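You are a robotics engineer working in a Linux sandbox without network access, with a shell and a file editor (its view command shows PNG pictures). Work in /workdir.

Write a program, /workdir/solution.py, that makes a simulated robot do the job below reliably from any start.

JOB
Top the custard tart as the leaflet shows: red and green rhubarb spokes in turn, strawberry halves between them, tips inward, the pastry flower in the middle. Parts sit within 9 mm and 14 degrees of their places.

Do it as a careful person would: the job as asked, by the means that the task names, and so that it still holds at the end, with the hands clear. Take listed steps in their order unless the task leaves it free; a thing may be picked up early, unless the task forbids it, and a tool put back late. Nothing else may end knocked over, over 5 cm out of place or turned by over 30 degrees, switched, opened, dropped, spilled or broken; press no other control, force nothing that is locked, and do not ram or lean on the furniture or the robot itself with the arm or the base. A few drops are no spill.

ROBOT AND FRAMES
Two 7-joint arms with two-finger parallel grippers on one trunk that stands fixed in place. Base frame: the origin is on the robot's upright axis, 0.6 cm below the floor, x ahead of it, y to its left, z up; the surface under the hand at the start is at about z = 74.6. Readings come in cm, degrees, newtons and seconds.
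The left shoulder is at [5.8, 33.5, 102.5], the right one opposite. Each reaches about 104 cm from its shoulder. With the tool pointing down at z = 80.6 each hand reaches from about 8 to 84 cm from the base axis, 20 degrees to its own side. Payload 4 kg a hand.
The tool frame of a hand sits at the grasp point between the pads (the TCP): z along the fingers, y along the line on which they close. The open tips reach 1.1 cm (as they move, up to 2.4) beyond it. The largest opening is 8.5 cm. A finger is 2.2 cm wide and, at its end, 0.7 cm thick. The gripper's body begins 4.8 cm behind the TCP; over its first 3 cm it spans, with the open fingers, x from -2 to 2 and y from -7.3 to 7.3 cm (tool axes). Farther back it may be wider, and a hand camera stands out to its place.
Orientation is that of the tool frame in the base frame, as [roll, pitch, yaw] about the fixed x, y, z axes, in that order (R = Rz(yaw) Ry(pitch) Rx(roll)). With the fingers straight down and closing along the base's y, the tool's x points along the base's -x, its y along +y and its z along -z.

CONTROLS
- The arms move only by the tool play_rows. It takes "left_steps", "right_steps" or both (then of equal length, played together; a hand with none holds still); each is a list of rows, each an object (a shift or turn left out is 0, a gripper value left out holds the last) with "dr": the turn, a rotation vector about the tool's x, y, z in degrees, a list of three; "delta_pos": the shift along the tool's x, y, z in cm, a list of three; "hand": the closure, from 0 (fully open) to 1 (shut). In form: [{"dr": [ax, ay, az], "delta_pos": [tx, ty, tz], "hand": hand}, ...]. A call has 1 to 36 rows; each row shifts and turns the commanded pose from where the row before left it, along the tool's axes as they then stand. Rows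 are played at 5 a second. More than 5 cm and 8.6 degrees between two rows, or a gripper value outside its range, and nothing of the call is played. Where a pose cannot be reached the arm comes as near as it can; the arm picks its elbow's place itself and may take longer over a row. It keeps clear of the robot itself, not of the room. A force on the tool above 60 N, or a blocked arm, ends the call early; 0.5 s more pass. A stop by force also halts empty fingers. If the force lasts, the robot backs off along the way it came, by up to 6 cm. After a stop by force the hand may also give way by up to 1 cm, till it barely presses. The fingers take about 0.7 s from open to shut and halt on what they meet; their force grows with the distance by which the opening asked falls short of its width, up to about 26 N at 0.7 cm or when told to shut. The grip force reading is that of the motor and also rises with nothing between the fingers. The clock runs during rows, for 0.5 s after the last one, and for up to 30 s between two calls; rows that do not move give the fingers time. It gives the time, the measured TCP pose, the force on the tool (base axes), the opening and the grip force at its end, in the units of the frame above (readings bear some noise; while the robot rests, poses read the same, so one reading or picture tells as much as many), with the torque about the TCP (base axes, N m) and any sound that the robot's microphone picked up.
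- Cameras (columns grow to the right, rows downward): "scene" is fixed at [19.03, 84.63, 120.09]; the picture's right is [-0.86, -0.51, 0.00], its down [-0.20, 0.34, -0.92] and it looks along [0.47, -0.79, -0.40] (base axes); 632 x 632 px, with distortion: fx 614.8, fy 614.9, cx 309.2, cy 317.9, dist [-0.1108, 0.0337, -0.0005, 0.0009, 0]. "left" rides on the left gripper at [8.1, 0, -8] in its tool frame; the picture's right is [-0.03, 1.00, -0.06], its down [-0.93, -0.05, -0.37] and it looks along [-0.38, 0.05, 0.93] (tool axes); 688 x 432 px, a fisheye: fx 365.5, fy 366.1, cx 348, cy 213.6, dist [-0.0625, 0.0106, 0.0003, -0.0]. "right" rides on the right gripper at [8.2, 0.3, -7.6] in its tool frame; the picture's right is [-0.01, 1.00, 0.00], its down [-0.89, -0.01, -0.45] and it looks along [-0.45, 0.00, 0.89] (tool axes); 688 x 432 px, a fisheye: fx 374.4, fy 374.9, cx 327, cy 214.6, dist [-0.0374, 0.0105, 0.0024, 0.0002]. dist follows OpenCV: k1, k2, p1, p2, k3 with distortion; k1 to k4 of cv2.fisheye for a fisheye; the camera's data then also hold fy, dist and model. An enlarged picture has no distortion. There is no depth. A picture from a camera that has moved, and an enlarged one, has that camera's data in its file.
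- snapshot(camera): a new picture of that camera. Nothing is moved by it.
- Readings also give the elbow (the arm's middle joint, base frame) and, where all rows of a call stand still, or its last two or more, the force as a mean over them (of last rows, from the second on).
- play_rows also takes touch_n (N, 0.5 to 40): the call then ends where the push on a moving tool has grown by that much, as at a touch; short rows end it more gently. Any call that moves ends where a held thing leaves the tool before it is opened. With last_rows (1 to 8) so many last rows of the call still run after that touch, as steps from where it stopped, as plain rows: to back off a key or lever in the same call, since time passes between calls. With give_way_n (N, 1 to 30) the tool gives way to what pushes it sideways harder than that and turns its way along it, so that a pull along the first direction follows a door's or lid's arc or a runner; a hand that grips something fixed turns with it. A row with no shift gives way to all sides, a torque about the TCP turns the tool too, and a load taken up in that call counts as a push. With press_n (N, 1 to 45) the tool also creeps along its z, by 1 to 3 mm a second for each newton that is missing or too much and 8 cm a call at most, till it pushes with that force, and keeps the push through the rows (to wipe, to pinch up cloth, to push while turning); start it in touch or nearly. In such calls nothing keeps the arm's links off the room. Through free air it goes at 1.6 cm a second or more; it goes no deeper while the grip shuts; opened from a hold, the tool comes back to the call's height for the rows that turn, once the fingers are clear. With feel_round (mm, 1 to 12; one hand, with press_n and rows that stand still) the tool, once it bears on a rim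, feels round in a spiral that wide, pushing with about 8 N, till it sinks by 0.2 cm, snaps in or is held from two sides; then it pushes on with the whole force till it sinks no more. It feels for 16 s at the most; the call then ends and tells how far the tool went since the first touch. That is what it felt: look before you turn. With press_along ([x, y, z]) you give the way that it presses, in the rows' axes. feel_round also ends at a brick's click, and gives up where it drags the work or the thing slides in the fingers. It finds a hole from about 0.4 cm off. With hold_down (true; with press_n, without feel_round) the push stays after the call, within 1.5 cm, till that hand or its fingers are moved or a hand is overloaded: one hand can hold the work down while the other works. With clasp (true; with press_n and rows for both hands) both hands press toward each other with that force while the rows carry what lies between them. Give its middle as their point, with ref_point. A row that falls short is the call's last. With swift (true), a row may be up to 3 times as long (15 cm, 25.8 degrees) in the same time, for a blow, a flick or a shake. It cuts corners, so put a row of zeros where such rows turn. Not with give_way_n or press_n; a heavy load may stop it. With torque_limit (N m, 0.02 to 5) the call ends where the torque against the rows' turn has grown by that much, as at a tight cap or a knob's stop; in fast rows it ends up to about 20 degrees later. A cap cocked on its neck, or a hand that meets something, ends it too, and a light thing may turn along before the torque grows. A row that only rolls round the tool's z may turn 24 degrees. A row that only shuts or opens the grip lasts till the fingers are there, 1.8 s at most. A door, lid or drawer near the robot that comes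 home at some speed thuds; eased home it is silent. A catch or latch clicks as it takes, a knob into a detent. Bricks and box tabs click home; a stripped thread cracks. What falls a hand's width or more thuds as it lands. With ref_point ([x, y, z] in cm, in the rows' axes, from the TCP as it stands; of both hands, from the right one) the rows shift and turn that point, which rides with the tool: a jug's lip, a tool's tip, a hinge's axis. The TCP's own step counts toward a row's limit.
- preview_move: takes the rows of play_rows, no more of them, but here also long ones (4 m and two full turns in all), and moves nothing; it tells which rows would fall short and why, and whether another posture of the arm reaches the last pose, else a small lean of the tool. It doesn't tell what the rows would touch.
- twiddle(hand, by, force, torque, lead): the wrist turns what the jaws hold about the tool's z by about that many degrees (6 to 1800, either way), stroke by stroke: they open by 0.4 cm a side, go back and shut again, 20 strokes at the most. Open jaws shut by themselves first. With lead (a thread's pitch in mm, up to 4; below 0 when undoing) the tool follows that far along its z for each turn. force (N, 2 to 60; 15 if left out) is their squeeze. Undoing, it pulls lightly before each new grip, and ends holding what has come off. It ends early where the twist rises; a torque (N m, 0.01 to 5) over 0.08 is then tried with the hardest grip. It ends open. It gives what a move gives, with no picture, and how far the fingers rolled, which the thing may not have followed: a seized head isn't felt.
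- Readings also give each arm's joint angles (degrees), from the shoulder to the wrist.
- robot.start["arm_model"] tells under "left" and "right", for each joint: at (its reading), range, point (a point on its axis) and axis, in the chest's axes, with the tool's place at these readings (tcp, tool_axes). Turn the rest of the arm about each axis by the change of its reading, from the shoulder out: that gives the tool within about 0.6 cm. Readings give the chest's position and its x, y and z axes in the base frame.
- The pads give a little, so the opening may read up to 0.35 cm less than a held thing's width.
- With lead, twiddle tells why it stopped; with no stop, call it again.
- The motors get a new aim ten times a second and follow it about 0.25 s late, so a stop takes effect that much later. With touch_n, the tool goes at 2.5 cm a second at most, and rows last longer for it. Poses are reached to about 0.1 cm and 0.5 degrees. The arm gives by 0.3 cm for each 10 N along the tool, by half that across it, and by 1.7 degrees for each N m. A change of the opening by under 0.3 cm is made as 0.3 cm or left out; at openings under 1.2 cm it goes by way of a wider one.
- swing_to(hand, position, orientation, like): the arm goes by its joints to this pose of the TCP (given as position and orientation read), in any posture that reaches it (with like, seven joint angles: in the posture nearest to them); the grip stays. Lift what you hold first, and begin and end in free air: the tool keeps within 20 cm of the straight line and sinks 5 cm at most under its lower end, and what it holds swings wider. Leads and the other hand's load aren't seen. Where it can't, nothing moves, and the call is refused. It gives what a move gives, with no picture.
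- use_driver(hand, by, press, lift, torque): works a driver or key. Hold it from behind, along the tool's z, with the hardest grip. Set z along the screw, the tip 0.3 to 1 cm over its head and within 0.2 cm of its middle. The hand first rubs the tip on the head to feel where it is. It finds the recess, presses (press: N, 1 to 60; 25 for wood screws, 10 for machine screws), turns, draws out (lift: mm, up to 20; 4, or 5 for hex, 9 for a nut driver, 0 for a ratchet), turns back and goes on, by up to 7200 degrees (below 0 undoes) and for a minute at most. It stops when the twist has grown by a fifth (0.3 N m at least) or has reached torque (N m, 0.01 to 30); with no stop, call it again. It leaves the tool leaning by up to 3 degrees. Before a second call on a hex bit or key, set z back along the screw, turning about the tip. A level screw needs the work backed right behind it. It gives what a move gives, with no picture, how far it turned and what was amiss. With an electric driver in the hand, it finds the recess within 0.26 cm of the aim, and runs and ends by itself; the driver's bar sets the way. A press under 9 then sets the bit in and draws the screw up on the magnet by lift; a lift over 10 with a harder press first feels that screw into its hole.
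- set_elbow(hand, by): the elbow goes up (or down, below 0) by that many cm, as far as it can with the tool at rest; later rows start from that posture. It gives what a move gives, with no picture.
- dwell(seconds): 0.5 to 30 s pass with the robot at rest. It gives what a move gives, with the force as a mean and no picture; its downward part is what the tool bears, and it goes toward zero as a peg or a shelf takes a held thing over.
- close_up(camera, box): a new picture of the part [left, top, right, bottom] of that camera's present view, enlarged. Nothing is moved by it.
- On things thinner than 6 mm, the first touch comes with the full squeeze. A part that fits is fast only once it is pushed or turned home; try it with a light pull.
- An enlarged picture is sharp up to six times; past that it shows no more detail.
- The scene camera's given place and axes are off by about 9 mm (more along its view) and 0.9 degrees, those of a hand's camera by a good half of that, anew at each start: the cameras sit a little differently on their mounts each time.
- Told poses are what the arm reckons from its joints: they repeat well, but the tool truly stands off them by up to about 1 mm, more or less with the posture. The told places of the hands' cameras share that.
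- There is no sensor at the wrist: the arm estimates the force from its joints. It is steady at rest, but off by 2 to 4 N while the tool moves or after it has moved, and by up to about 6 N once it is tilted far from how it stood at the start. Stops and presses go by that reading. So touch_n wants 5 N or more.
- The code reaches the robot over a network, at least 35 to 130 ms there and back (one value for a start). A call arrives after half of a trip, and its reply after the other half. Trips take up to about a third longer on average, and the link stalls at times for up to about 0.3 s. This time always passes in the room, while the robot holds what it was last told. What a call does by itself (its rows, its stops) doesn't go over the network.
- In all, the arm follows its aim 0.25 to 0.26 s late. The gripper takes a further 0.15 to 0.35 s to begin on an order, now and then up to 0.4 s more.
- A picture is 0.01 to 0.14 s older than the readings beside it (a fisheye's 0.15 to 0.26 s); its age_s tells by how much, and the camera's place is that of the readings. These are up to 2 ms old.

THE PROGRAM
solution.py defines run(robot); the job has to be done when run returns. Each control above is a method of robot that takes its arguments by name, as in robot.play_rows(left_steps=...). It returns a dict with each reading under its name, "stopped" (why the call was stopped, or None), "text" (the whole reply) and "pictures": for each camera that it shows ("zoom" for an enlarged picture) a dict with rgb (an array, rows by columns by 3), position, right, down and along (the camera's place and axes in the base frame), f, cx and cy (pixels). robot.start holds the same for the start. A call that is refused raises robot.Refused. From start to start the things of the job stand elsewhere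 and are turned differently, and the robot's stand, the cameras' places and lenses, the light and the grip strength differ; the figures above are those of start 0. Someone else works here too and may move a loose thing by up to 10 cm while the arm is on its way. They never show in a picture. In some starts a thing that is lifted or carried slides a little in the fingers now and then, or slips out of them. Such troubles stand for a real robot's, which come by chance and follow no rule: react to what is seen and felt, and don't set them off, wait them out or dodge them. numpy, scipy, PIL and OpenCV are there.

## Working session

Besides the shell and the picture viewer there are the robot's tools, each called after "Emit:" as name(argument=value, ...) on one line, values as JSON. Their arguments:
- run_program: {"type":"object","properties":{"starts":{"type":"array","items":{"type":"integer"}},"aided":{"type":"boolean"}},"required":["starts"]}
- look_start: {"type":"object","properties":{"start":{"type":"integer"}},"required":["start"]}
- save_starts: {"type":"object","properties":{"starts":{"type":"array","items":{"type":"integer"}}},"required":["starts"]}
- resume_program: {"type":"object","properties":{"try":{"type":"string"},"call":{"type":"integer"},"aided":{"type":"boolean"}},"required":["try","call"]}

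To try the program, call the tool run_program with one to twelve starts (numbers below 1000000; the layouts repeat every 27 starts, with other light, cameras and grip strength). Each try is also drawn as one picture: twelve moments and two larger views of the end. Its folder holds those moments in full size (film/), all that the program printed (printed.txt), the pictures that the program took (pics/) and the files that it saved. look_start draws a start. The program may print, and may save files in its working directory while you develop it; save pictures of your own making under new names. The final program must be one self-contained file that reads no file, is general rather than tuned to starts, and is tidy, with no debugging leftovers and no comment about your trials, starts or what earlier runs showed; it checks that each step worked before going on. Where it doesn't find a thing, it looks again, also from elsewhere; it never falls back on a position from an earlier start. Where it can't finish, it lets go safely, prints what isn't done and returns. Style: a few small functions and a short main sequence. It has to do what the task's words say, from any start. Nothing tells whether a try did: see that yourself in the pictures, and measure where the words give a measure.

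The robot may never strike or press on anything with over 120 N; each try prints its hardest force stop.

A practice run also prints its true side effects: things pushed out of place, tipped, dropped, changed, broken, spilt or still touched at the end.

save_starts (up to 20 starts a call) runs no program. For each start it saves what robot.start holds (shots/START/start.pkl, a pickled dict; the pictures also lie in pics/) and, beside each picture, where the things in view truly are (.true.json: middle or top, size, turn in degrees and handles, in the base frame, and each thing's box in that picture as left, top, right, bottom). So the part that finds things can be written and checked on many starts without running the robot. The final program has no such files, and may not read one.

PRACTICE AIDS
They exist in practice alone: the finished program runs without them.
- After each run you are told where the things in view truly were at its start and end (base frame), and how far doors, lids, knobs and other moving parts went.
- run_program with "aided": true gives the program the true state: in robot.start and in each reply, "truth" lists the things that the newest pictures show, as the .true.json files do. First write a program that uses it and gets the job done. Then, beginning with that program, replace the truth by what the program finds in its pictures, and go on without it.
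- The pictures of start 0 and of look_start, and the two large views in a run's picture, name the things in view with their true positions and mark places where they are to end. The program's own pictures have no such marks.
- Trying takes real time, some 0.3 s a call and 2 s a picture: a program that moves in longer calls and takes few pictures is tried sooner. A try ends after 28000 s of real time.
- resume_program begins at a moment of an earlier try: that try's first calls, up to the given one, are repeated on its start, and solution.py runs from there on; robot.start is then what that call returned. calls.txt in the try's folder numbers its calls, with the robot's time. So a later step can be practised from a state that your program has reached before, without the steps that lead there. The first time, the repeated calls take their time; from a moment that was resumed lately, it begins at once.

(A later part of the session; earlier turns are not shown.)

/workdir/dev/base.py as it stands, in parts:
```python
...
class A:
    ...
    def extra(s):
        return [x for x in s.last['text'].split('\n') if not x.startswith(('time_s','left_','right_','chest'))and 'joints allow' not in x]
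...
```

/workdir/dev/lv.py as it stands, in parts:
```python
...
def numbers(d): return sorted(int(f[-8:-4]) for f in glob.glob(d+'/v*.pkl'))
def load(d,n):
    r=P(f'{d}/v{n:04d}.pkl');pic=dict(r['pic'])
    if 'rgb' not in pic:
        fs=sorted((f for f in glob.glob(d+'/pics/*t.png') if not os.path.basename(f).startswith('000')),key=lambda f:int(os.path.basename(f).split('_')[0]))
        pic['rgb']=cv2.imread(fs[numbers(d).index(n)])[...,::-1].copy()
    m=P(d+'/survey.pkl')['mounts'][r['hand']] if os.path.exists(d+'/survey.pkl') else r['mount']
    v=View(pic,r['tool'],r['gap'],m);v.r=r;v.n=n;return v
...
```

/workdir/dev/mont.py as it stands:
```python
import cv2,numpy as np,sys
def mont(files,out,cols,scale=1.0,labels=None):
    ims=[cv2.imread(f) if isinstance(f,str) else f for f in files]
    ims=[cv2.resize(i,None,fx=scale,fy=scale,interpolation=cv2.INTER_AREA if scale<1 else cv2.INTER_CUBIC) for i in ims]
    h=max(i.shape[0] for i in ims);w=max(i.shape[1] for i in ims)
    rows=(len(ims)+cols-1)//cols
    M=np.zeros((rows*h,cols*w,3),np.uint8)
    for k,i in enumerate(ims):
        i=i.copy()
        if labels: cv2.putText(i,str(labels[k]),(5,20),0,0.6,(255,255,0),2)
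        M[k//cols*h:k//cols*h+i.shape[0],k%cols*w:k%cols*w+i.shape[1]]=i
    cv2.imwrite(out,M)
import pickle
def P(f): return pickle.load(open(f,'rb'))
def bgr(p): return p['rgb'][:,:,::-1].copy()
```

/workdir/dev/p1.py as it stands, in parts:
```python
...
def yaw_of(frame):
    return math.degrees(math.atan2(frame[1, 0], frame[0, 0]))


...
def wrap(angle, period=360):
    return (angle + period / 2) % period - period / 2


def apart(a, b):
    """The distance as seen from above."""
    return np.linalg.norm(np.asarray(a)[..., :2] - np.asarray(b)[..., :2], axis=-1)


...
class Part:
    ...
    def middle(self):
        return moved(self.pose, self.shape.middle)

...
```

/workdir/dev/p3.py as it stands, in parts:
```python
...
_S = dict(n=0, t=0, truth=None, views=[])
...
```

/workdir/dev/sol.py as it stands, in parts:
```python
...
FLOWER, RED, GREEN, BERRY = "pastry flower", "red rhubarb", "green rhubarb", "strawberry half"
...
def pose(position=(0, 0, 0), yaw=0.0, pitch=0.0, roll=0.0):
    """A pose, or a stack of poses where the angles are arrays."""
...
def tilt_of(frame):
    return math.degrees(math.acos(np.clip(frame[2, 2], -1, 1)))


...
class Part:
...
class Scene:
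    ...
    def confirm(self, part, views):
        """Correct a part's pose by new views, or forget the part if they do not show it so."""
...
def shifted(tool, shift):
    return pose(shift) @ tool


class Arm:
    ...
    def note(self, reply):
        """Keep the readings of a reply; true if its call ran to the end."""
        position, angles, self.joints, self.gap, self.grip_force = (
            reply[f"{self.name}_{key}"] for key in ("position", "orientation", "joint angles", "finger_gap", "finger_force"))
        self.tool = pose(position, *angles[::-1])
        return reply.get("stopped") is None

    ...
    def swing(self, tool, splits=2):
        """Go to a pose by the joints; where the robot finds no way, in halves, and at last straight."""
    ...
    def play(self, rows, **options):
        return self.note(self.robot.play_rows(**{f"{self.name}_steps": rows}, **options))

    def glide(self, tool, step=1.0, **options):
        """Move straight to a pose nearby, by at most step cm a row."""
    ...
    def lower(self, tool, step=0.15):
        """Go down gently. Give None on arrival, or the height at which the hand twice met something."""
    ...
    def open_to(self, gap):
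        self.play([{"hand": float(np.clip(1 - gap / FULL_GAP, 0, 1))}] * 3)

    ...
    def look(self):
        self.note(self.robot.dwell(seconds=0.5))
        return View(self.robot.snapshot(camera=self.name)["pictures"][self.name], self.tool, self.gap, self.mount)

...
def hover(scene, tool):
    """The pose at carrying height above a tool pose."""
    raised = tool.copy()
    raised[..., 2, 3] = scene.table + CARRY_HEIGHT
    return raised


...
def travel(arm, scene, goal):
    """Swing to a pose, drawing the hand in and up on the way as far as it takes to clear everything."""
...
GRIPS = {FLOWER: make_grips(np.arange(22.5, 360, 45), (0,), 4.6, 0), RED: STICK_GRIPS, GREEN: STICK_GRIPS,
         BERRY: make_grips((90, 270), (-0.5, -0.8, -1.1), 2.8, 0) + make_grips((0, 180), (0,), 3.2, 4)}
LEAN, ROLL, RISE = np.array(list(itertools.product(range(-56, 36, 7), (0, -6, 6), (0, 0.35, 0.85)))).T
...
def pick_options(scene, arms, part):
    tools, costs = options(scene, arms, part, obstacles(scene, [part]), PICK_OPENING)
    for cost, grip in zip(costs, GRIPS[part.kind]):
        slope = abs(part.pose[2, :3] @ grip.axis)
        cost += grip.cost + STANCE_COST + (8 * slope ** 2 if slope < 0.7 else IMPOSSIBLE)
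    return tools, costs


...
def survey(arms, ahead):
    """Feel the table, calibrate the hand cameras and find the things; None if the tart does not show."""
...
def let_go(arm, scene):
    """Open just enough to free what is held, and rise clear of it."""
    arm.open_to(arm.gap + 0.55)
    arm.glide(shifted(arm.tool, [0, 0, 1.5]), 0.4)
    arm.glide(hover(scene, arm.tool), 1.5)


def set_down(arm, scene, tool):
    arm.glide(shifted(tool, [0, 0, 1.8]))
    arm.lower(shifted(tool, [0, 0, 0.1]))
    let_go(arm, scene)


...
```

Emit:
resume_program(try="009_start22", call=325)

```text
start 22: the program crashed; ended at 674 s after 4 calls; force stops 0; side effects: tart berry2 is still touched; picture: runs/011_start22/film.png
truly, at the start (base frame, cm): custard tart middle [62.9, 8.8, 76.2], turned -84.0 degrees; red rhubarb stick middle [49.8, 31.2, 76.0], turned 114.0 degrees; green rhubarb stick middle [56.9, 23.6, 76.4], turned 159.0 degrees; red rhubarb stick middle [67.1, 26.2, 76.4], turned 167.0 degrees; green rhubarb stick middle [67.3, 38.3, 76.4], turned 22.0 degrees; red rhubarb stick middle [61.9, 30.5, 76.4], turned 94.0 degrees; green rhubarb stick middle [59.1, 37.0, 76.4], turned 57.0 degrees; red rhubarb stick middle [75.4, 40.9, 76.2], turned -32.0 degrees; green rhubarb stick middle [75.5, 30.8, 76.4], turned -5.0 degrees; strawberry half middle [59.2, -9.9, 76.4], turned -130.0 degrees; strawberry half middle [53.0, -7.6, 75.6], turned -53.0 degrees; strawberry half middle [56.3, -14.2, 76.4], turned -62.0 degrees; strawberry half middle [66.2, -8.6, 76.4], turned 120.0 degrees; strawberry half middle [71.9, -10.8, 76.4], turned 160.0 degrees; strawberry half middle [78.4, -15.9, 76.4], turned 138.0 degrees; strawberry half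 middle [55.7, -23.0, 76.4], turned -10.0 degrees
truly, at the end (base frame, cm): custard tart middle [62.9, 8.8, 76.2], turned -84.0 degrees; red rhubarb stick middle [63.2, 15.0, 77.6], turned -92.0 degrees; green rhubarb stick middle [67.0, 4.2, 77.6], turned 132.0 degrees; red rhubarb stick middle [62.5, 2.4, 77.6], turned 87.0 degrees; green rhubarb stick middle [58.6, 13.4, 77.6], turned -48.0 degrees; red rhubarb stick middle [56.5, 9.1, 77.6], turned -3.0 degrees; green rhubarb stick middle [58.2, 4.5, 77.6], turned 43.0 degrees; red rhubarb stick middle [69.3, 8.4, 77.6], turned -2.0 degrees; green rhubarb stick middle [67.5, 13.0, 77.6], turned 42.0 degrees; strawberry half middle [59.2, -9.9, 76.4], turned -130.0 degrees; strawberry half middle [53.0, -7.6, 75.6], turned -53.0 degrees; strawberry half middle [56.3, -14.2, 76.4], turned -62.0 degrees; strawberry half middle [66.2, -8.6, 76.4], turned 120.0 degrees; strawberry half middle [71.9, -10.8, 76.4], turned 160.0 degrees; strawberry half middle [78.4, -15.9, 76.4], turned 138.0 degrees; strawberry half middle [55.7, -23.0, 76.4], turned -10.0 degrees
{'text': 'every row is in reach'}
Traceback (most recent call last):
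  File "solution.py", line 8, in run
    for k in range(11): o.append(f(robot.snapshot(camera='right'),t0))
                                 ~^^^^^^^^^^^^^^^^^^^^^^^^^^^^^^^^^^^
  File "solution.py", line 4, in f
    def f(r,t0): return '%.1f:%.2f/%.1f%s'%(r['time_s']-t0,r['right_finger_gap'],r['right_finger_force'],'!' if r['stopped'] else '')
                                            ~^^^^^^^^^^
KeyError: 'time_s'
```

```bash
cd /workdir; cat > solution.py <<'E'
import numpy as np, cv2
def run(robot):
    def f(r,t0): return '%.1f:%.2f/%.1f%s'%(r['time_s']-t0,r['right_finger_gap'],r['right_finger_force'],'!' if r['stopped'] else '')
    for style in 'BA':
      for g in (2.56,2.52,2.48,2.44,2.42,2.40,2.38,2.36,2.32,2.28):
        r=robot.play_rows(right_steps=[{'hand':1-3.6/8.5}]*3);t0=r['time_s']
        r=robot.play_rows(right_steps=[{'hand':1-g/8.5,**({'dr':[0,0,0.02]} if style=='B' else {})}]);o=[f(r,t0)]
        for k in range(5): o.append(f(robot.dwell(seconds=.5),t0))
        print(style,g,*o)
E
```

```text
(no output)
```

Emit:
resume_program(try="009_start22", call=325)

```text
start 22: the program ran to its end; ended at 833 s after 140 calls; force stops 0; side effects: tart berry2 broken; tart berry2 is still touched; picture: runs/012_start22/film.png
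truly, at the start (base frame, cm): custard tart middle [62.9, 8.8, 76.2], turned -84.0 degrees; red rhubarb stick middle [49.8, 31.2, 76.0], turned 114.0 degrees; green rhubarb stick middle [56.9, 23.6, 76.4], turned 159.0 degrees; red rhubarb stick middle [67.1, 26.2, 76.4], turned 167.0 degrees; green rhubarb stick middle [67.3, 38.3, 76.4], turned 22.0 degrees; red rhubarb stick middle [61.9, 30.5, 76.4], turned 94.0 degrees; green rhubarb stick middle [59.1, 37.0, 76.4], turned 57.0 degrees; red rhubarb stick middle [75.4, 40.9, 76.2], turned -32.0 degrees; green rhubarb stick middle [75.5, 30.8, 76.4], turned -5.0 degrees; strawberry half middle [59.2, -9.9, 76.4], turned -130.0 degrees; strawberry half middle [53.0, -7.6, 75.6], turned -53.0 degrees; strawberry half middle [56.3, -14.2, 76.4], turned -62.0 degrees; strawberry half middle [66.2, -8.6, 76.4], turned 120.0 degrees; strawberry half middle [71.9, -10.8, 76.4], turned 160.0 degrees; strawberry half middle [78.4, -15.9, 76.4], turned 138.0 degrees; strawberry half middle [55.7, -23.0, 76.4], turned -10.0 degrees
truly, at the end (base frame, cm): custard tart middle [62.9, 8.8, 76.2], turned -84.0 degrees; red rhubarb stick middle [63.2, 15.0, 77.6], turned -92.0 degrees; green rhubarb stick middle [67.0, 4.2, 77.6], turned 132.0 degrees; red rhubarb stick middle [62.5, 2.4, 77.6], turned 87.0 degrees; green rhubarb stick middle [58.6, 13.4, 77.6], turned -48.0 degrees; red rhubarb stick middle [56.5, 9.1, 77.6], turned -3.0 degrees; green rhubarb stick middle [58.2, 4.5, 77.6], turned 43.0 degrees; red rhubarb stick middle [69.3, 8.4, 77.6], turned -2.0 degrees; green rhubarb stick middle [67.5, 13.0, 77.6], turned 42.0 degrees; strawberry half middle [59.2, -9.9, 76.4], turned -130.0 degrees; strawberry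 half middle [53.0, -7.6, 75.6], turned -53.0 degrees; strawberry half middle [56.3, -14.2, 76.4], turned -63.0 degrees; strawberry half middle [66.2, -8.6, 76.4], turned 120.0 degrees; strawberry half middle [71.9, -10.8, 76.4], turned 160.0 degrees; strawberry half middle [78.4, -15.9, 76.4], turned 138.0 degrees; strawberry half middle [55.7, -23.0, 76.4], turned -10.0 degrees
B 2.56 1.2:2.59/0.0 2.2:2.59/0.0 3.3:2.59/0.3 4.4:2.59/0.1 5.4:2.59/0.1 6.5:2.59/0.5
B 2.52 1.2:2.55/1.2 2.2:2.55/0.8 3.3:2.55/1.8 4.3:2.55/1.6 5.4:2.55/1.7 6.5:2.55/1.2
B 2.48 1.1:2.55/0.8 2.2:2.55/0.2 3.3:2.55/0.5 4.3:2.55/0.4 5.4:2.55/1.2 6.5:2.55/0.2
B 2.44 1.4:2.42/21.3 2.5:2.48/0.1 3.5:2.45/0.1 4.6:2.45/0.0 5.7:2.45/0.2 6.7:2.45/0.0
B 2.42 1.2:2.45/0.0 2.3:2.45/0.1 3.3:2.45/0.0 4.4:2.45/0.0 5.4:2.45/0.0 6.5:2.45/0.1
B 2.4 1.4:2.45/0.0 2.4:2.45/0.0 3.5:2.45/0.1 4.6:2.45/0.1 5.6:2.45/0.1 6.7:2.45/0.0
B 2.38 1.3:2.45/0.0 2.4:2.45/0.1 3.5:2.45/0.1 4.5:2.45/0.2 5.6:2.45/0.1 6.7:2.45/0.1
B 2.36 1.2:2.31/0.0 2.3:2.31/0.0 3.4:2.31/0.1 4.4:2.31/0.0 5.5:2.31/0.0 6.5:2.31/0.1
B 2.32 1.2:2.31/0.1 2.3:2.31/0.0 3.3:2.31/0.1 4.4:2.31/0.0 5.5:2.31/0.0 6.5:2.31/0.1
B 2.28 1.2:2.24/0.3 2.2:2.24/0.2 3.3:2.24/0.7 4.4:2.24/0.4 5.4:2.24/0.3 6.5:2.24/0.3
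A 2.56 1.2:2.55/0.0 2.2:2.55/0.1 3.3:2.55/0.1 4.3:2.55/0.1 5.4:2.55/0.1 6.5:2.55/0.0
A 2.52 1.1:2.55/0.1 2.2:2.55/0.0 3.3:2.55/0.0 4.3:2.55/0.1 5.4:2.55/0.0 6.5:2.55/0.0
A 2.48 1.2:2.45/0.1 2.3:2.45/0.1 3.3:2.45/0.0 4.4:2.45/0.1 5.5:2.45/0.0 6.5:2.45/0.0
A 2.44 1.2:2.45/0.1 2.3:2.45/0.1 3.3:2.45/0.0 4.4:2.45/0.0 5.4:2.45/0.1 6.5:2.45/0.1
A 2.42 1.2:2.45/0.2 2.2:2.45/0.1 3.3:2.45/0.1 4.4:2.45/0.0 5.4:2.45/0.0 6.5:2.45/0.0
A 2.4 1.2:2.45/0.0 2.2:2.45/0.0 3.3:2.45/0.2 4.3:2.45/0.1 5.4:2.45/0.2 6.5:2.45/0.0
A 2.38 1.1:2.34/0.1 2.2:2.34/0.0 3.3:2.34/0.1 4.3:2.34/0.1 5.4:2.34/0.1 6.5:2.34/0.1
A 2.36 1.0:2.34/0.0 2.1:2.34/0.0 3.1:2.34/0.0 4.2:2.34/0.1 5.3:2.34/0.1 6.3:2.34/0.1
A 2.32 1.2:2.34/0.1 2.3:2.34/0.2 3.3:2.34/0.1 4.4:2.34/0.0 5.5:2.34/0.1 6.5:2.34/0.0
A 2.28 1.2:2.24/0.1 2.2:2.24/0.0 3.3:2.24/0.0 4.4:2.24/0.1 5.4:2.24/0.0 6.5:2.24/0.1
```

```bash
cd /workdir; export OMP_NUM_THREADS=1
cat > dev/rs.py <<'E'
# usage: rs.py run_dir call extra.py : solution.py that restores the scene as logged in the first view after that call
import sys;sys.path.insert(0,'dev')
from lv import *
import base64
d,call=sys.argv[1],int(sys.argv[2])
n=[k for k in numbers(d) if k>call][0];sc=P(f'{d}/v{n:04d}.pkl')['scene'];sv=P(d+'/survey.pkl')
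blob=base64.b64encode(pickle.dumps((sc,sv)))
open('solution.py','w').write(open('dev/sol.py').read()+open('dev/p3.py').read()+f'''
def find_things(arms):
    import base64
    sc,sv=pickle.loads(base64.b64decode({blob}))
    s=Scene(sc['table'],sc['tart'],sc['leaflet'],sv['boards'],[Part(k,q) for k,q in sc['parts']]);_S['scene']=s
    for a in arms: a.mount=sv['mounts'][a.name];a.berth=np.array([32,s.tart[1,3]+32*a.side,s.table+24])
    return s
'''+(open(sys.argv[3]).read() if len(sys.argv)>3 else ''))
E
cat > dev/x1.py <<'E'
def top_tart(scene,arms):
    for k,part in enumerate([p for p in scene.parts if p.kind in (BERRY,FLOWER) and tilt_of(p.pose)<5]):
        tools,costs=pick_options(scene,arms,part)
        lean=[21,0,-21,7,28,-7,14,-28,0][k]*(part.kind==BERRY)
        costs=costs+30*(LEAN!=lean)+np.array([9,0])[:,None]
        g,a,s=np.unravel_index(costs.argmin(),costs.shape);arm=arms[a];tool=tools[g,s];w=GRIPS[part.kind][g].width;e=part.pose
        travel(arm,scene,hover(scene,tool));arm.open_to(w+.8)
        if not scene.confirm(part,[arm.look()]): continue
        tool=part.pose@np.linalg.inv(e)@tool;arm.glide(shifted(tool,[0,0,2]));arm.lower(tool);o=[]
        for gap in ([2.33]*5+[2.26]*4+[2.40]*4+[2.47]*3 if part.kind==BERRY else [4.1]*4+[4.0]*4+[3.9]*4+[4.2]*3):
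            arm.play([{'hand':1-gap/8.5}]);o.append('%d/%.1f'%(round(100*(arm.gap-gap)),arm.grip_force));arm.play([{'hand':1-(w+.8)/8.5}])
        print(part.kind[0],LEAN[s],'%.2f'%(arm.tool[2,3]-tool[2,3]),*o)
        arm.glide(hover(scene,arm.tool))
E
grep -m1 "MOVE" runs/009_start{24,3,26,22}/log.txt | cut -c1-60; python dev/rs.py runs/009_start24 63 dev/x1.py
```

```text
runs/009_start24/log.txt:[142s #62] MOVE right pas c0.1 w4.6
runs/009_start3/log.txt:[146s #63] MOVE right pas c0.0 w4.6 
runs/009_start26/log.txt:[148s #63] MOVE right pas c0.0 w4.6
runs/009_start22/log.txt:[143s #62] MOVE right pas c0.0 w4.6
```

Emit:
resume_program(try="009_start24", call=62)

```text
start 24: the program ran to its end; ended at 602 s after 322 calls; force stops 0; side effects: tart berry0 broken; tart berry1 broken; tart berry2 broken; tart berry3 broken; tart berry5 broken; tart berry6 broken; picture: runs/013_start24/film.png
truly, at the start (base frame, cm): custard tart middle [67.2, 6.9, 76.3], turned -88.0 degrees; red rhubarb stick middle [54.4, 31.0, 76.4], turned -78.0 degrees; green rhubarb stick middle [63.9, 25.6, 76.4], turned 142.0 degrees; red rhubarb stick middle [71.8, 24.5, 76.4], turned 1.0 degrees; green rhubarb stick middle [61.8, 34.2, 76.4], turned -9.0 degrees; red rhubarb stick middle [80.7, 37.6, 76.4], turned -36.0 degrees; green rhubarb stick middle [59.2, 41.5, 76.4], turned -120.0 degrees; red rhubarb stick middle [69.5, 40.6, 76.4], turned -2.0 degrees; green rhubarb stick middle [74.7, 32.4, 76.4], turned -142.0 degrees; strawberry half middle [57.3, -9.3, 76.5], turned -73.0 degrees; strawberry half middle [52.5, -16.0, 76.5], turned -173.0 degrees; strawberry half middle [50.4, -12.1, 76.5], turned 78.0 degrees; strawberry half middle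 [59.5, -13.7, 76.5], turned -87.0 degrees; strawberry half middle [76.1, -15.0, 75.7], turned -112.0 degrees; strawberry half middle [63.5, -20.7, 76.5], turned -17.0 degrees; strawberry half middle [72.4, -10.2, 76.5], turned 38.0 degrees
truly, at the end (base frame, cm): custard tart middle [67.2, 6.9, 76.3], turned -88.0 degrees; red rhubarb stick middle [54.4, 31.0, 76.4], turned -78.0 degrees; green rhubarb stick middle [63.9, 25.6, 76.4], turned 142.0 degrees; red rhubarb stick middle [71.8, 24.5, 76.4], turned 1.0 degrees; green rhubarb stick middle [61.8, 34.2, 76.4], turned -9.0 degrees; red rhubarb stick middle [80.7, 37.6, 76.4], turned -36.0 degrees; green rhubarb stick middle [59.2, 41.5, 76.4], turned -120.0 degrees; red rhubarb stick middle [69.5, 40.6, 76.4], turned -2.0 degrees; green rhubarb stick middle [74.7, 32.4, 76.4], turned -142.0 degrees; strawberry half middle [57.2, -9.4, 76.5], turned -77.0 degrees; strawberry half middle [52.5, -16.0, 76.5], turned -170.0 degrees; strawberry half middle [50.3, -12.0, 76.5], turned 81.0 degrees; strawberry half middle [59.3, -13.8, 76.5], turned -88.0 degrees; strawberry half middle [76.1, -15.0, 75.7], turned -112.0 degrees; strawberry half middle [63.7, -20.7, 76.5], turned -16.0 degrees; strawberry half middle [72.5, -10.2, 76.5], turned 37.0 degrees
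s 21.0 0.11 15/6.4 18/4.9 18/3.8 15/7.0 15/5.6 22/6.4 22/6.7 19/7.9 22/5.8 8/6.3 11/3.0 11/3.1 8/3.6 4/2.0 4/0.1 4/0.1
s 0.0 -0.01 -4/0.1 -4/0.0 -4/0.1 -4/0.1 -4/0.0 3/0.1 3/0.1 3/0.0 3/0.0 -1/0.1 -1/0.0 -1/0.0 -1/0.1 1/0.1 1/0.0 1/0.1
s -21.0 -0.08 15/5.9 18/4.8 15/5.7 18/4.2 15/7.1 19/9.5 22/6.1 22/6.9 22/7.1 -4/24.8 -4/0.1 -4/0.0 -4/0.1 1/0.0 1/0.0 1/0.0
s 7.0 -0.03 18/7.9 18/5.5 18/6.7 18/8.5 18/5.9 22/9.5 25/8.0 25/8.0 25/7.3 11/5.6 17/4.3 17/3.7 -4/1.0 -2/0.0 -2/0.0 -2/0.0
s 28.0 0.02 6/11.6 -25/27.0 -4/0.2 -4/0.0 -4/0.1 3/0.1 3/0.0 3/0.1 3/0.0 -1/0.0 -1/0.1 -1/0.0 -1/0.1 1/0.0 1/0.0 1/0.0
s -7.0 0.05 15/4.8 15/4.8 18/5.9 15/14.6 15/5.0 22/6.7 22/7.6 19/8.3 19/9.0 11/3.8 8/2.8 8/2.4 5/0.0 -2/0.0 -2/0.1 -2/0.1
s 14.0 0.01 18/4.9 18/7.2 18/8.4 18/8.4 18/8.1 22/9.1 25/7.9 25/7.8 25/7.0 11/5.0 17/4.4 17/3.5 17/3.9 13/1.1 1/0.2 1/0.0
p 0.0 0.01 5/2.6 5/2.6 2/3.1 5/2.6 3/3.3 12/1.5 3/2.4 0/5.6 -2/2.7 -15/6.2 7/1.2 -2/6.4 5/0.1 5/0.1 5/0.0
The tart is topped.
```

```bash
cd /workdir; export OMP_NUM_THREADS=1; cat > dev/x1.py <<'E'
def top_tart(scene,arms):
    def to(arm,g): return arm.play([{'hand':1-g/8.5}])
    def force(arm,n):
        F=[arm.grip_force]
        for _ in range(n-1): arm.note(arm.robot.dwell(seconds=.5));F.append(arm.grip_force)
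        return np.mean(F)
    arm=arms[1];rng=np.random.default_rng(0);D=[]
    for k in range(70):
        g=rng.uniform(2.9,3.5) if k%2 else rng.uniform(2.2,2.6);to(arm,g);D.append((g,arm.gap,arm.grip_force))
    pickle.dump(D,open('free.pkl','wb'))
    for k,part in enumerate([p for p in scene.parts if p.kind in (BERRY,FLOWER) and tilt_of(p.pose)<5]):
        tools,costs=pick_options(scene,arms,part)
        lean=[21,0,-21,7,28,-7,14,-28,0][k]*(part.kind==BERRY)
        costs=costs+30*(LEAN!=lean)+np.array([9,0])[:,None]
        g,a,s=np.unravel_index(costs.argmin(),costs.shape);arm=arms[a];w=GRIPS[part.kind][g].width;e=part.pose;o=[]
        travel(arm,scene,hover(scene,tools[g,s]))
        for rep in range(3):
            arm.open_to(w+.8);m=part.middle;y=yaw_of(part.pose)
            if not scene.confirm(part,[arm.look()]): o.append('LOST');break
            o.append('(%.1f,%.0f)'%(apart(m+[.5*(rep>0),0,0],part.middle),wrap(yaw_of(part.pose)-y)))
            tool=part.pose@np.linalg.inv(e)@tools[g,s];arm.glide(shifted(tool,[0,0,2]));arm.lower(tool)
            for gap in w-.05*np.arange(13):
                to(arm,gap+.45);ok=to(arm,gap);g1=arm.gap;F=force(arm,3)
                if rep==2 and F>.2 or F>.35: o.append('%.2f>%.2f/%.1f'%(gap,g1,F))
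                if not ok or F>5: o.append('EVENT%.2f'%gap);break
                if F>.35 and rep<2: break
            if rep<2:
                up=hover(scene,arm.tool);ok=arm.glide(up);arm.swing(up@pose(yaw=70*np.sign(arm.joints[6])));arm.swing(up)
                o.append('carry%s %.1f'%('' if ok else '!',force(arm,4)));set_down(arm,scene,shifted(tool,[.5,0,0]));o.append('|')
            else: let_go(arm,scene)
        print(part.kind[0],LEAN[s],*o)
E
python dev/rs.py runs/009_start3 63 dev/x1.py
```

```text
(no output)
```

Emit:
resume_program(try="009_start3", call=63)

```text
start 3: the program ran to its end; ended at 1222 s after 746 calls; force stops 0; side effects: tart berry3 broken; picture: runs/014_start3/film.png
truly, at the start (base frame, cm): custard tart middle [66.5, 4.0, 74.4], turned -102.0 degrees; red rhubarb stick middle [60.9, 24.4, 74.5], turned -116.0 degrees; green rhubarb stick middle [66.0, 34.6, 74.5], turned 99.0 degrees; red rhubarb stick middle [79.9, 23.5, 74.5], turned 78.0 degrees; green rhubarb stick middle [66.5, 26.0, 74.5], turned 77.0 degrees; red rhubarb stick middle [81.3, 37.1, 74.3], turned -155.0 degrees; green rhubarb stick middle [71.1, 21.4, 74.5], turned -43.0 degrees; red rhubarb stick middle [83.9, 27.7, 74.5], turned 47.0 degrees; green rhubarb stick middle [71.8, 34.2, 74.5], turned -165.0 degrees; strawberry half middle [53.9, -14.4, 74.3], turned -139.0 degrees; strawberry half middle [59.2, -26.9, 74.6], turned -75.0 degrees; strawberry half middle [55.7, -33.1, 74.6], turned -163.0 degrees; strawberry half middle [62.3, -29.8, 74.6], turned 172.0 degrees; strawberry half middle [78.0, -22.0, 74.6], turned -103.0 degrees; strawberry half middle [76.7, -15.7, 74.6], turned 168.0 degrees; strawberry half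 middle [56.6, -17.6, 74.6], turned 89.0 degrees
truly, at the end (base frame, cm): custard tart middle [66.5, 4.0, 74.4], turned -102.0 degrees; red rhubarb stick middle [60.9, 24.4, 74.5], turned -116.0 degrees; green rhubarb stick middle [66.0, 34.6, 74.5], turned 99.0 degrees; red rhubarb stick middle [79.9, 23.5, 74.5], turned 78.0 degrees; green rhubarb stick middle [66.5, 26.0, 74.5], turned 77.0 degrees; red rhubarb stick middle [81.3, 37.1, 74.3], turned -155.0 degrees; green rhubarb stick middle [71.1, 21.4, 74.5], turned -43.0 degrees; red rhubarb stick middle [83.9, 27.7, 74.5], turned 47.0 degrees; green rhubarb stick middle [71.8, 34.2, 74.5], turned -165.0 degrees; strawberry half middle [53.9, -14.2, 74.3], turned -141.0 degrees; strawberry half middle [60.3, -26.8, 74.6], turned -75.0 degrees; strawberry half middle [55.7, -33.4, 74.6], turned -165.0 degrees; strawberry half middle [63.2, -29.6, 74.6], turned 173.0 degrees; strawberry half middle [79.8, -22.0, 74.2], turned -90.0 degrees; strawberry half middle [79.0, -15.7, 74.2], turned -176.0 degrees; strawberry half middle [55.1, -16.6, 74.5], turned 85.0 degrees
s 21.0 (0.1,-1) 2.65>2.68/0.5 carry 0.4 | LOST
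s 0.0 (0.0,1) 2.70>2.68/0.6 carry 0.7 | (0.1,-1) 2.70>2.72/0.5 carry 0.6 | (0.1,1) 2.75>2.72/0.5 2.65>2.68/1.0 2.60>2.64/1.9 2.55>2.60/2.4 2.50>2.60/2.7 2.45>2.32/8.5 EVENT2.45
s -21.0 (0.1,1) 2.60>2.60/0.4 carry 0.2 | (0.1,-0) 2.60>2.64/0.8 carry 0.3 | (0.1,1) 2.55>2.56/0.8 2.50>2.52/1.9 2.45>2.52/2.2 2.40>2.48/2.6 2.35>2.48/2.8 2.30>2.44/4.8 2.25>2.44/5.6 EVENT2.25
s 7.0 (0.0,0) 2.55>2.56/1.2 carry 0.1 | (0.2,1) 2.65>2.68/0.6 carry 0.5 | LOST
s 28.0 (0.1,-1) 2.65>2.68/0.6 carry 0.5 | (0.1,2) 2.60>2.64/1.1 carry 1.1 | (0.2,-2) 2.65>2.68/1.2 2.60>2.64/1.7 2.55>2.60/2.4 2.50>2.60/2.7 2.45>2.60/2.8 2.40>2.56/4.9 2.35>2.52/5.7 EVENT2.35
s -7.0 (0.0,-1) 2.70>2.72/0.8 carry 0.5 | LOST
s 14.0 (0.0,-1) 2.60>2.64/0.8 carry 0.1 | (0.5,1) 2.65>2.64/0.5 carry 0.1 | (0.5,-2) 2.75>2.72/0.2 2.70>2.72/0.3 2.65>2.68/0.9 2.60>2.68/0.6 2.55>2.64/1.4 2.50>2.60/1.3 EVENT2.50
p 0.0 (0.1,1) 4.50>4.52/0.8 carry 0.4 | (0.1,-0) 4.60>4.64/0.7 carry 0.3 | (0.1,0) 4.60>4.64/0.3 4.55>4.56/0.4 4.50>4.36/7.2 EVENT4.50
The tart is topped.
```

```bash
cd /workdir; export OMP_NUM_THREADS=1; python - <<'E'
import pickle,numpy as np
D=np.array(pickle.load(open('runs/014_start3/free.pkl','rb')))
print('err',(D[:,1]-D[:,0]).std(),abs(D[:,1]-D[:,0]).max(),'F',np.bincount((D[:,2]*10).round().astype(int)))
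print(' '.join('%.2f>%.2f'%(a,b) for a,b,_ in D[:24]))
E
cat > dev/x1.py <<'E'
def top_tart(scene,arms):
    def to(arm,g): return arm.play([{'hand':1-g/8.5}])
    rng=np.random.default_rng(0)
    for k,part in enumerate([p for p in scene.parts if p.kind in (BERRY,FLOWER) and tilt_of(p.pose)<5]):
        tools,costs=pick_options(scene,arms,part)
        lean=[21,0,-21,7,28,-7,14,-28,0][k]*(part.kind==BERRY)
        costs=costs+30*(LEAN!=lean)+np.array([9,0])[:,None]
        g,a,s=np.unravel_index(costs.argmin(),costs.shape);arm=arms[a];tool=tools[g,s];w=GRIPS[part.kind][g].width;e=part.pose
        travel(arm,scene,hover(scene,tool));arm.open_to(w+.8)
        if not scene.confirm(part,[arm.look()]): continue
        tool=part.pose@np.linalg.inv(e)@tool;arm.glide(shifted(tool,[0,0,2]));arm.lower(tool);o=[]
        gap=2.3 if part.kind==BERRY else 3.9
        for rep in range(20):
            arm.glide(tool@pose([0,rng.uniform(-.1,.1),0]))
            to(arm,w-.05);to(arm,w+.4)
            ok=to(arm,gap);o.append('%d/%.0f%s'%(round(100*(arm.gap-gap)),arm.grip_force,'' if ok else '!'));bad=arm.grip_force>18 or arm.grip_force<1;to(arm,w+.8)
            if bad: break
        print(part.kind[0],part.middle[:2].round(),LEAN[s],*o)
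        arm.glide(hover(scene,arm.tool))
E
python dev/rs.py runs/009_start3 63 dev/x1.py
```

```text
err 0.03141040081130116 0.07168629305544982 F [37 27  6]
2.45>2.44 3.06>3.04 2.22>2.24 2.91>2.96 2.53>2.56 3.45>3.44 2.44>2.44 3.34>3.36 2.42>2.44 3.46>3.44 2.53>2.56 2.90>2.96 2.54>2.56 2.92>2.96 2.49>2.44 3.01>3.04 2.55>2.56 3.22>3.24 2.32>2.36 3.15>3.16 2.21>2.24 2.97>2.96 2.47>2.44 3.29>3.36
```

Emit:
resume_program(try="009_start3", call=63)

```text
start 3: the program ran to its end; ended at 948 s after 654 calls; force stops 0; side effects: tart berry1 broken; tart berry2 broken; tart berry5 broken; picture: runs/015_start3/film.png
truly, at the start (base frame, cm): custard tart middle [66.5, 4.0, 74.4], turned -102.0 degrees; red rhubarb stick middle [60.9, 24.4, 74.5], turned -116.0 degrees; green rhubarb stick middle [66.0, 34.6, 74.5], turned 99.0 degrees; red rhubarb stick middle [79.9, 23.5, 74.5], turned 78.0 degrees; green rhubarb stick middle [66.5, 26.0, 74.5], turned 77.0 degrees; red rhubarb stick middle [81.3, 37.1, 74.3], turned -155.0 degrees; green rhubarb stick middle [71.1, 21.4, 74.5], turned -43.0 degrees; red rhubarb stick middle [83.9, 27.7, 74.5], turned 47.0 degrees; green rhubarb stick middle [71.8, 34.2, 74.5], turned -165.0 degrees; strawberry half middle [53.9, -14.4, 74.3], turned -139.0 degrees; strawberry half middle [59.2, -26.9, 74.6], turned -75.0 degrees; strawberry half middle [55.7, -33.1, 74.6], turned -163.0 degrees; strawberry half middle [62.3, -29.8, 74.6], turned 172.0 degrees; strawberry half middle [78.0, -22.0, 74.6], turned -103.0 degrees; strawberry half middle [76.7, -15.7, 74.6], turned 168.0 degrees; strawberry half middle [56.6, -17.6, 74.6], turned 89.0 degrees
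truly, at the end (base frame, cm): custard tart middle [66.5, 4.0, 74.4], turned -102.0 degrees; red rhubarb stick middle [60.9, 24.4, 74.5], turned -116.0 degrees; green rhubarb stick middle [66.0, 34.6, 74.5], turned 99.0 degrees; red rhubarb stick middle [79.9, 23.5, 74.5], turned 78.0 degrees; green rhubarb stick middle [66.5, 26.0, 74.5], turned 77.0 degrees; red rhubarb stick middle [81.3, 37.1, 74.3], turned -155.0 degrees; green rhubarb stick middle [71.1, 21.4, 74.5], turned -43.0 degrees; red rhubarb stick middle [83.9, 27.7, 74.5], turned 47.0 degrees; green rhubarb stick middle [71.8, 34.2, 74.5], turned -165.0 degrees; strawberry half middle [53.9, -14.2, 74.3], turned -141.0 degrees; strawberry half middle [59.2, -26.8, 74.6], turned -75.0 degrees; strawberry half middle [55.6, -33.2, 74.6], turned -168.0 degrees; strawberry half middle [62.0, -29.8, 74.6], turned 173.0 degrees; strawberry half middle [78.1, -22.3, 74.6], turned -104.0 degrees; strawberry half middle [76.8, -15.6, 74.6], turned 165.0 degrees; strawberry half middle [56.6, -17.5, 74.6], turned 85.0 degrees
s [ 77. -16.] 21.0 18/4 18/8 18/4 14/3 14/4 18/4 -22/21
s [ 62. -30.] 0.0 26/6 26/6 22/6 22/6 22/6 22/6 22/6 22/6 22/6 22/6 22/7 22/6 22/6 22/6 22/6 22/5 22/6 22/6 22/6 22/6
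s [ 59. -27.] -21.0 18/4 18/4 -42/14 2/0
s [ 57. -18.] 7.0 26/6 26/6 22/5 18/6 18/4 18/5 22/4 22/6 26/7 22/6 22/7 22/6 18/6 26/5 22/5 22/7 22/6 22/6 22/6 22/6
s [ 64. -25.] 28.0 26/6 26/6 26/6 26/6 22/6 26/7 22/6 26/5 26/6 26/6 18/5 22/4 26/6 18/5 26/5 26/5 22/5 26/5 18/5 22/4
s [ 78. -22.] -7.0 22/6 22/6 22/7 22/6 22/6 22/6 22/5 26/5 22/5 22/6 22/6 22/7 22/6 22/6 22/6 22/6 22/6 22/6 22/7 22/6
s [ 56. -33.] 14.0 18/5 22/4 22/6 22/6 10/10 6/18 2/0
p [ 77. -28.] 0.0 18/3 18/3 14/4 18/4 18/4 14/4 14/5 18/4 14/5 14/4 18/3 22/3 14/4 18/4 18/4 14/5 18/4 18/4 14/4 14/4
The tart is topped.
```

```bash
cd /workdir; export OMP_NUM_THREADS=1
cat > dev/x1.py <<'E'
def top_tart(scene,arms):
    def to(arm,g): return arm.play([{'hand':1-g/8.5}])
    def settle(arm,t):
        for _ in range(4):
            arm.glide(t)
            if abs(arm.tool[2,3]-t[2,3])<.025: break
    rng=np.random.default_rng(0)
    for k,part in enumerate([p for p in scene.parts if p.kind in (BERRY,) and tilt_of(p.pose)<5]):
        tools,costs=pick_options(scene,arms,part)
        lean=[21,0,-21,7,28,-7,14,-28,0][k]*(part.kind==BERRY)
        costs=costs+30*(LEAN!=lean)+np.array([9,0])[:,None]
        g,a,s=np.unravel_index(costs.argmin(),costs.shape);arm=arms[a];tool=tools[g,s];w=GRIPS[part.kind][g].width;e=part.pose
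        travel(arm,scene,hover(scene,tool));arm.open_to(w+.8)
        if not scene.confirm(part,[arm.look()]): continue
        tool=part.pose@np.linalg.inv(e)@tool;arm.glide(shifted(tool,[0,0,2]));z=arm.lower(shifted(tool,[0,0,-.8]));o=[]
        floor=z-tool[2,3]+.08
        for h in (-.05,.03,.12,.22,.35,.5):
            gap=2.38-.5*max(h,0);G=[];F=[]
            for rep in range(7):
                settle(arm,shifted(tool@pose([0,rng.uniform(-.1,.1),0]),[0,0,floor+h]))
                ok=to(arm,gap);G.append(arm.gap);F.append(arm.grip_force);bad=arm.grip_force>13 or arm.grip_force<1;to(arm,w+.8)
                if bad: break
            o.append('| %.2f %s%s'%(np.median(G),''.join('%x'%min(round(f),15) for f in F),'!'*bad))
            if bad: break
        print(LEAN[s],'tip%+d'%np.sign(part.pose[:3,0]@tool[:3,0]),'floor %.2f'%floor,*o)
        arm.glide(hover(scene,arm.tool))
E
python dev/rs.py runs/009_start3 63 dev/x1.py
```

```text
(no output)
```

Emit:
resume_program(try="009_start3", call=63)

```text
start 3: the program ran to its end; ended at 805 s after 542 calls; force stops 0; side effects: tart berry3 broken; tart berry4 broken; tart berry5 broken; picture: runs/016_start3/film.png
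truly, at the start (base frame, cm): custard tart middle [66.5, 4.0, 74.4], turned -102.0 degrees; red rhubarb stick middle [60.9, 24.4, 74.5], turned -116.0 degrees; green rhubarb stick middle [66.0, 34.6, 74.5], turned 99.0 degrees; red rhubarb stick middle [79.9, 23.5, 74.5], turned 78.0 degrees; green rhubarb stick middle [66.5, 26.0, 74.5], turned 77.0 degrees; red rhubarb stick middle [81.3, 37.1, 74.3], turned -155.0 degrees; green rhubarb stick middle [71.1, 21.4, 74.5], turned -43.0 degrees; red rhubarb stick middle [83.9, 27.7, 74.5], turned 47.0 degrees; green rhubarb stick middle [71.8, 34.2, 74.5], turned -165.0 degrees; strawberry half middle [53.9, -14.4, 74.3], turned -139.0 degrees; strawberry half middle [59.2, -26.9, 74.6], turned -75.0 degrees; strawberry half middle [55.7, -33.1, 74.6], turned -163.0 degrees; strawberry half middle [62.3, -29.8, 74.6], turned 172.0 degrees; strawberry half middle [78.0, -22.0, 74.6], turned -103.0 degrees; strawberry half middle [76.7, -15.7, 74.6], turned 168.0 degrees; strawberry half middle [56.6, -17.6, 74.6], turned 89.0 degrees
truly, at the end (base frame, cm): custard tart middle [66.5, 4.0, 74.4], turned -102.0 degrees; red rhubarb stick middle [60.9, 24.4, 74.5], turned -116.0 degrees; green rhubarb stick middle [66.0, 34.6, 74.5], turned 99.0 degrees; red rhubarb stick middle [79.9, 23.5, 74.5], turned 78.0 degrees; green rhubarb stick middle [66.5, 26.0, 74.5], turned 77.0 degrees; red rhubarb stick middle [81.3, 37.1, 74.3], turned -155.0 degrees; green rhubarb stick middle [71.1, 21.4, 74.5], turned -43.0 degrees; red rhubarb stick middle [83.9, 27.7, 74.5], turned 47.0 degrees; green rhubarb stick middle [71.8, 34.2, 74.5], turned -165.0 degrees; strawberry half middle [53.9, -13.6, 73.8], turned -141.0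 degrees; strawberry half middle [59.5, -26.8, 74.6], turned -77.0 degrees; strawberry half middle [55.4, -33.3, 74.6], turned -162.0 degrees; strawberry half middle [62.2, -29.6, 74.6], turned 168.0 degrees; strawberry half middle [78.3, -22.2, 74.6], turned -103.0 degrees; strawberry half middle [77.3, -15.8, 74.6], turned 163.0 degrees; strawberry half middle [56.9, -16.8, 74.6], turned 77.0 degrees
21.0 tip+1 floor -0.14 | 2.54 454f!
0.0 tip-1 floor -0.11 | 2.56 5546456 | 2.56 6456556 | 2.52 6666666 | 2.38 6480!
-21.0 tip-1 floor -0.12 | 2.56 341!
7.0 tip-1 floor -0.12 | 2.56 5545354 | 2.56 5846444 | 2.52 4475467 | 2.48 6664654 | 2.40 4745644 | 2.28 3443332
28.0 tip-1 floor -0.12 | 2.52 644440!
-7.0 tip-1 floor -0.15 | 2.56 6440!
14.0 tip-1 floor -0.12 | 2.56 4454645 | 2.52 4c33333 | 2.48 4434434 | 2.32 4341521!
The tart is topped.
```

```bash
cd /workdir; export OMP_NUM_THREADS=1; for s in 4 26; do grep -A1 "squeeze True" runs/008_start$s/log.txt | grep -B1 "lower None" | grep -v "^--" | awk '{printf "%s%s", $NF, (NR%2?">":" ")}' | cut -c1-200; echo; done
cat > dev/x1.py <<'E'
def top_tart(scene,arms):
    def to(arm,g): return arm.play([{'hand':1-g/8.5}])
    rng=np.random.default_rng(0)
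    for k,part in enumerate([p for p in scene.parts if p.kind in (BERRY,) and tilt_of(p.pose)<5]):
        tools,costs=pick_options(scene,arms,part)
        lean=[21,0,-21,7,28,-7,14,-28,0][k]*(part.kind==BERRY)
        costs=costs+30*(LEAN!=lean)+np.array([9,0])[:,None]
        g,a,s=np.unravel_index(costs.argmin(),costs.shape);arm=arms[a];tool=tools[g,s];w=GRIPS[part.kind][g].width;e=part.pose
        travel(arm,scene,hover(scene,tool));arm.open_to(w+.8)
        if not scene.confirm(part,[arm.look()]): continue
        tool=part.pose@np.linalg.inv(e)@tool;arm.glide(shifted(tool,[0,0,2]));arm.lower(tool);o=[];first=w
        for rep in range(14):
            arm.glide(tool@pose([0,rng.uniform(-.1,.1),0]))
            for gap in first-.05*np.arange(12):
                to(arm,gap+.45);to(arm,gap)
                if arm.grip_force>.35: break
            first=gap+.05
            to(arm,gap-.33);F=[arm.grip_force];g1=arm.gap
            for _ in range(3): arm.note(arm.robot.dwell(seconds=.5));F.append(arm.grip_force)
            bad=max(F)>13 or min(F)<1
            o.append(('%.2f>%.2f:'%(gap,g1) if rep==0 or bad else '')+''.join('%x'%min(round(f),15) for f in F));to(arm,w+.8)
            if bad: break
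        print(LEAN[s],*o)
        if k>3:
          for rep in range(3):
            t=_S['t'];r=arm.robot.twiddle(hand=arm.name,by=-6,force=3,lead=-.5 if rep else .5);arm.note(r)
            print('   twiddle',round(_S['t']-t),arm.gap,arm.grip_force,(arm.tool-tool)[:3,3],[l for l in r['text'].split('\n') if not l.startswith(('time_s','left_','right_','chest'))] if k==4 else '')
            arm.glide(tool);to(arm,w+.8)
        arm.glide(hover(scene,arm.tool))
E
python dev/rs.py runs/009_start3 63 dev/x1.py
```

```text
1.4>1.0 2.7>2.0 10.8>10.7 11.2>8.9 5.9>6.6 9.3>8.3 3.2>2.7 7.9>7.8 10.6>11.2 11.1>11.3 9.5>9.8 4.6>5.0 8.5>8.6 2.1>1.8 3.9>3.9 3.0>3.3 7.0>7.4 8.2>7.6 6.5>5.9 1.8>1.5 

1.8>0.9 8.6>8.5 6.3>7.0 8.0>8.0 8.8>8.8 8.5>8.1 9.4>9.6 10.3>10.6 9.1>8.7 7.2>7.1 3.3>3.5 6.4>5.7 8.4>9.1 2.1>2.4 4.1>4.1 5.0>5.3 6.7>6.1 8.2>7.8 1.5>1.8 6.2>6.0 6.0>6.4 
```

Emit:
resume_program(try="009_start3", call=63)

```text
start 3: the program ran to its end; ended at 1459 s after 1104 calls; force stops 0; side effects: tart berry2 broken; tart berry4 broken; tart berry7 broken; picture: runs/017_start3/film.png
truly, at the start (base frame, cm): custard tart middle [66.5, 4.0, 74.4], turned -102.0 degrees; red rhubarb stick middle [60.9, 24.4, 74.5], turned -116.0 degrees; green rhubarb stick middle [66.0, 34.6, 74.5], turned 99.0 degrees; red rhubarb stick middle [79.9, 23.5, 74.5], turned 78.0 degrees; green rhubarb stick middle [66.5, 26.0, 74.5], turned 77.0 degrees; red rhubarb stick middle [81.3, 37.1, 74.3], turned -155.0 degrees; green rhubarb stick middle [71.1, 21.4, 74.5], turned -43.0 degrees; red rhubarb stick middle [83.9, 27.7, 74.5], turned 47.0 degrees; green rhubarb stick middle [71.8, 34.2, 74.5], turned -165.0 degrees; strawberry half middle [53.9, -14.4,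 74.3], turned -139.0 degrees; strawberry half middle [59.2, -26.9, 74.6], turned -75.0 degrees; strawberry half middle [55.7, -33.1, 74.6], turned -163.0 degrees; strawberry half middle [62.3, -29.8, 74.6], turned 172.0 degrees; strawberry half middle [78.0, -22.0, 74.6], turned -103.0 degrees; strawberry half middle [76.7, -15.7, 74.6], turned 168.0 degrees; strawberry half middle [56.6, -17.6, 74.6], turned 89.0 degrees
truly, at the end (base frame, cm): custard tart middle [66.5, 4.0, 74.4], turned -102.0 degrees; red rhubarb stick middle [60.9, 24.4, 74.5], turned -116.0 degrees; green rhubarb stick middle [66.0, 34.6, 74.5], turned 99.0 degrees; red rhubarb stick middle [79.9, 23.5, 74.5], turned 78.0 degrees; green rhubarb stick middle [66.5, 26.0, 74.5], turned 77.0 degrees; red rhubarb stick middle [81.3, 37.1, 74.3], turned -155.0 degrees; green rhubarb stick middle [71.1, 21.4, 74.5], turned -43.0 degrees; red rhubarb stick middle [83.9, 27.7, 74.5], turned 47.0 degrees; green rhubarb stick middle [71.8, 34.2, 74.5], turned -165.0 degrees; strawberry half middle [53.8, -13.9, 73.8], turned -143.0 degrees; strawberry half middle [59.1, -26.9, 74.6], turned -74.0 degrees; strawberry half middle [55.5, -33.1, 74.6], turned -166.0 degrees; strawberry half middle [62.1, -29.8, 74.6], turned 172.0 degrees; strawberry half middle [78.1, -22.2, 74.6], turned -97.0 degrees; strawberry half middle [76.7, -15.7, 74.6], turned 165.0 degrees; strawberry half middle [56.7, -17.5, 74.6], turned 86.0 degrees
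21.0 2.60>2.48:7867 4444 7777 6666 7777 8777 6776 6666 5666 6655 7686 7676 7777 7877
0.0 2.70>2.52:5666 6665 5666 6666 7677 6666 6767 6666 6666 6666 7767 6666 7776 6667
-21.0 2.55>2.44:6766 6767 5666 6656 7776 7766 6666 7767 6666 5665 7777 6666 6666 6676
7.0 2.65>2.52:7777 3333 6666 7777 8787 6776 9999 6666 8777 5666 6666 8778 8778 5555
28.0 2.65>2.52:7766 6666 6666 6656 7777 6666 7766 9988 6666 6666 7777 7766 8777 6666
   twiddle 5 1.84 0.2 [-0.08 -0.03  0.07] ['fingers rolled: -6.0', 'strokes: 1']
   twiddle 5 1.84 0.0 [ 0.03 -0.03  0.06] ['fingers rolled: -6.0', 'strokes: 1']
   twiddle 5 1.8 0.1 [-0.01  0.03  0.11] ['fingers rolled: -6.0', 'strokes: 1']
-7.0 2.65>2.48:6667 8777 6666 6666 7777 7877 6666 5666 6566 6656 6556 5666 6566 6666
   twiddle 5 1.92 0.1 [ 0.06 -0.   -0.03] 
   twiddle 5 1.88 0.0 [-0.02  0.04  0.07] 
   twiddle 5 1.92 0.1 [ 0.03 -0.   -0.03] 
14.0 2.65>2.48:6666 7776 7776 7666 6777 6777 7877 7776 7777 4444 7777 6777 7766 6666
   twiddle 5 1.88 0.0 [-0.02 -0.15  0.07] 
   twiddle 5 1.88 0.0 [-0.02  0.04  0.  ] 
   twiddle 5 1.88 0.1 [0.06 0.07 0.07] 
The tart is topped.
```

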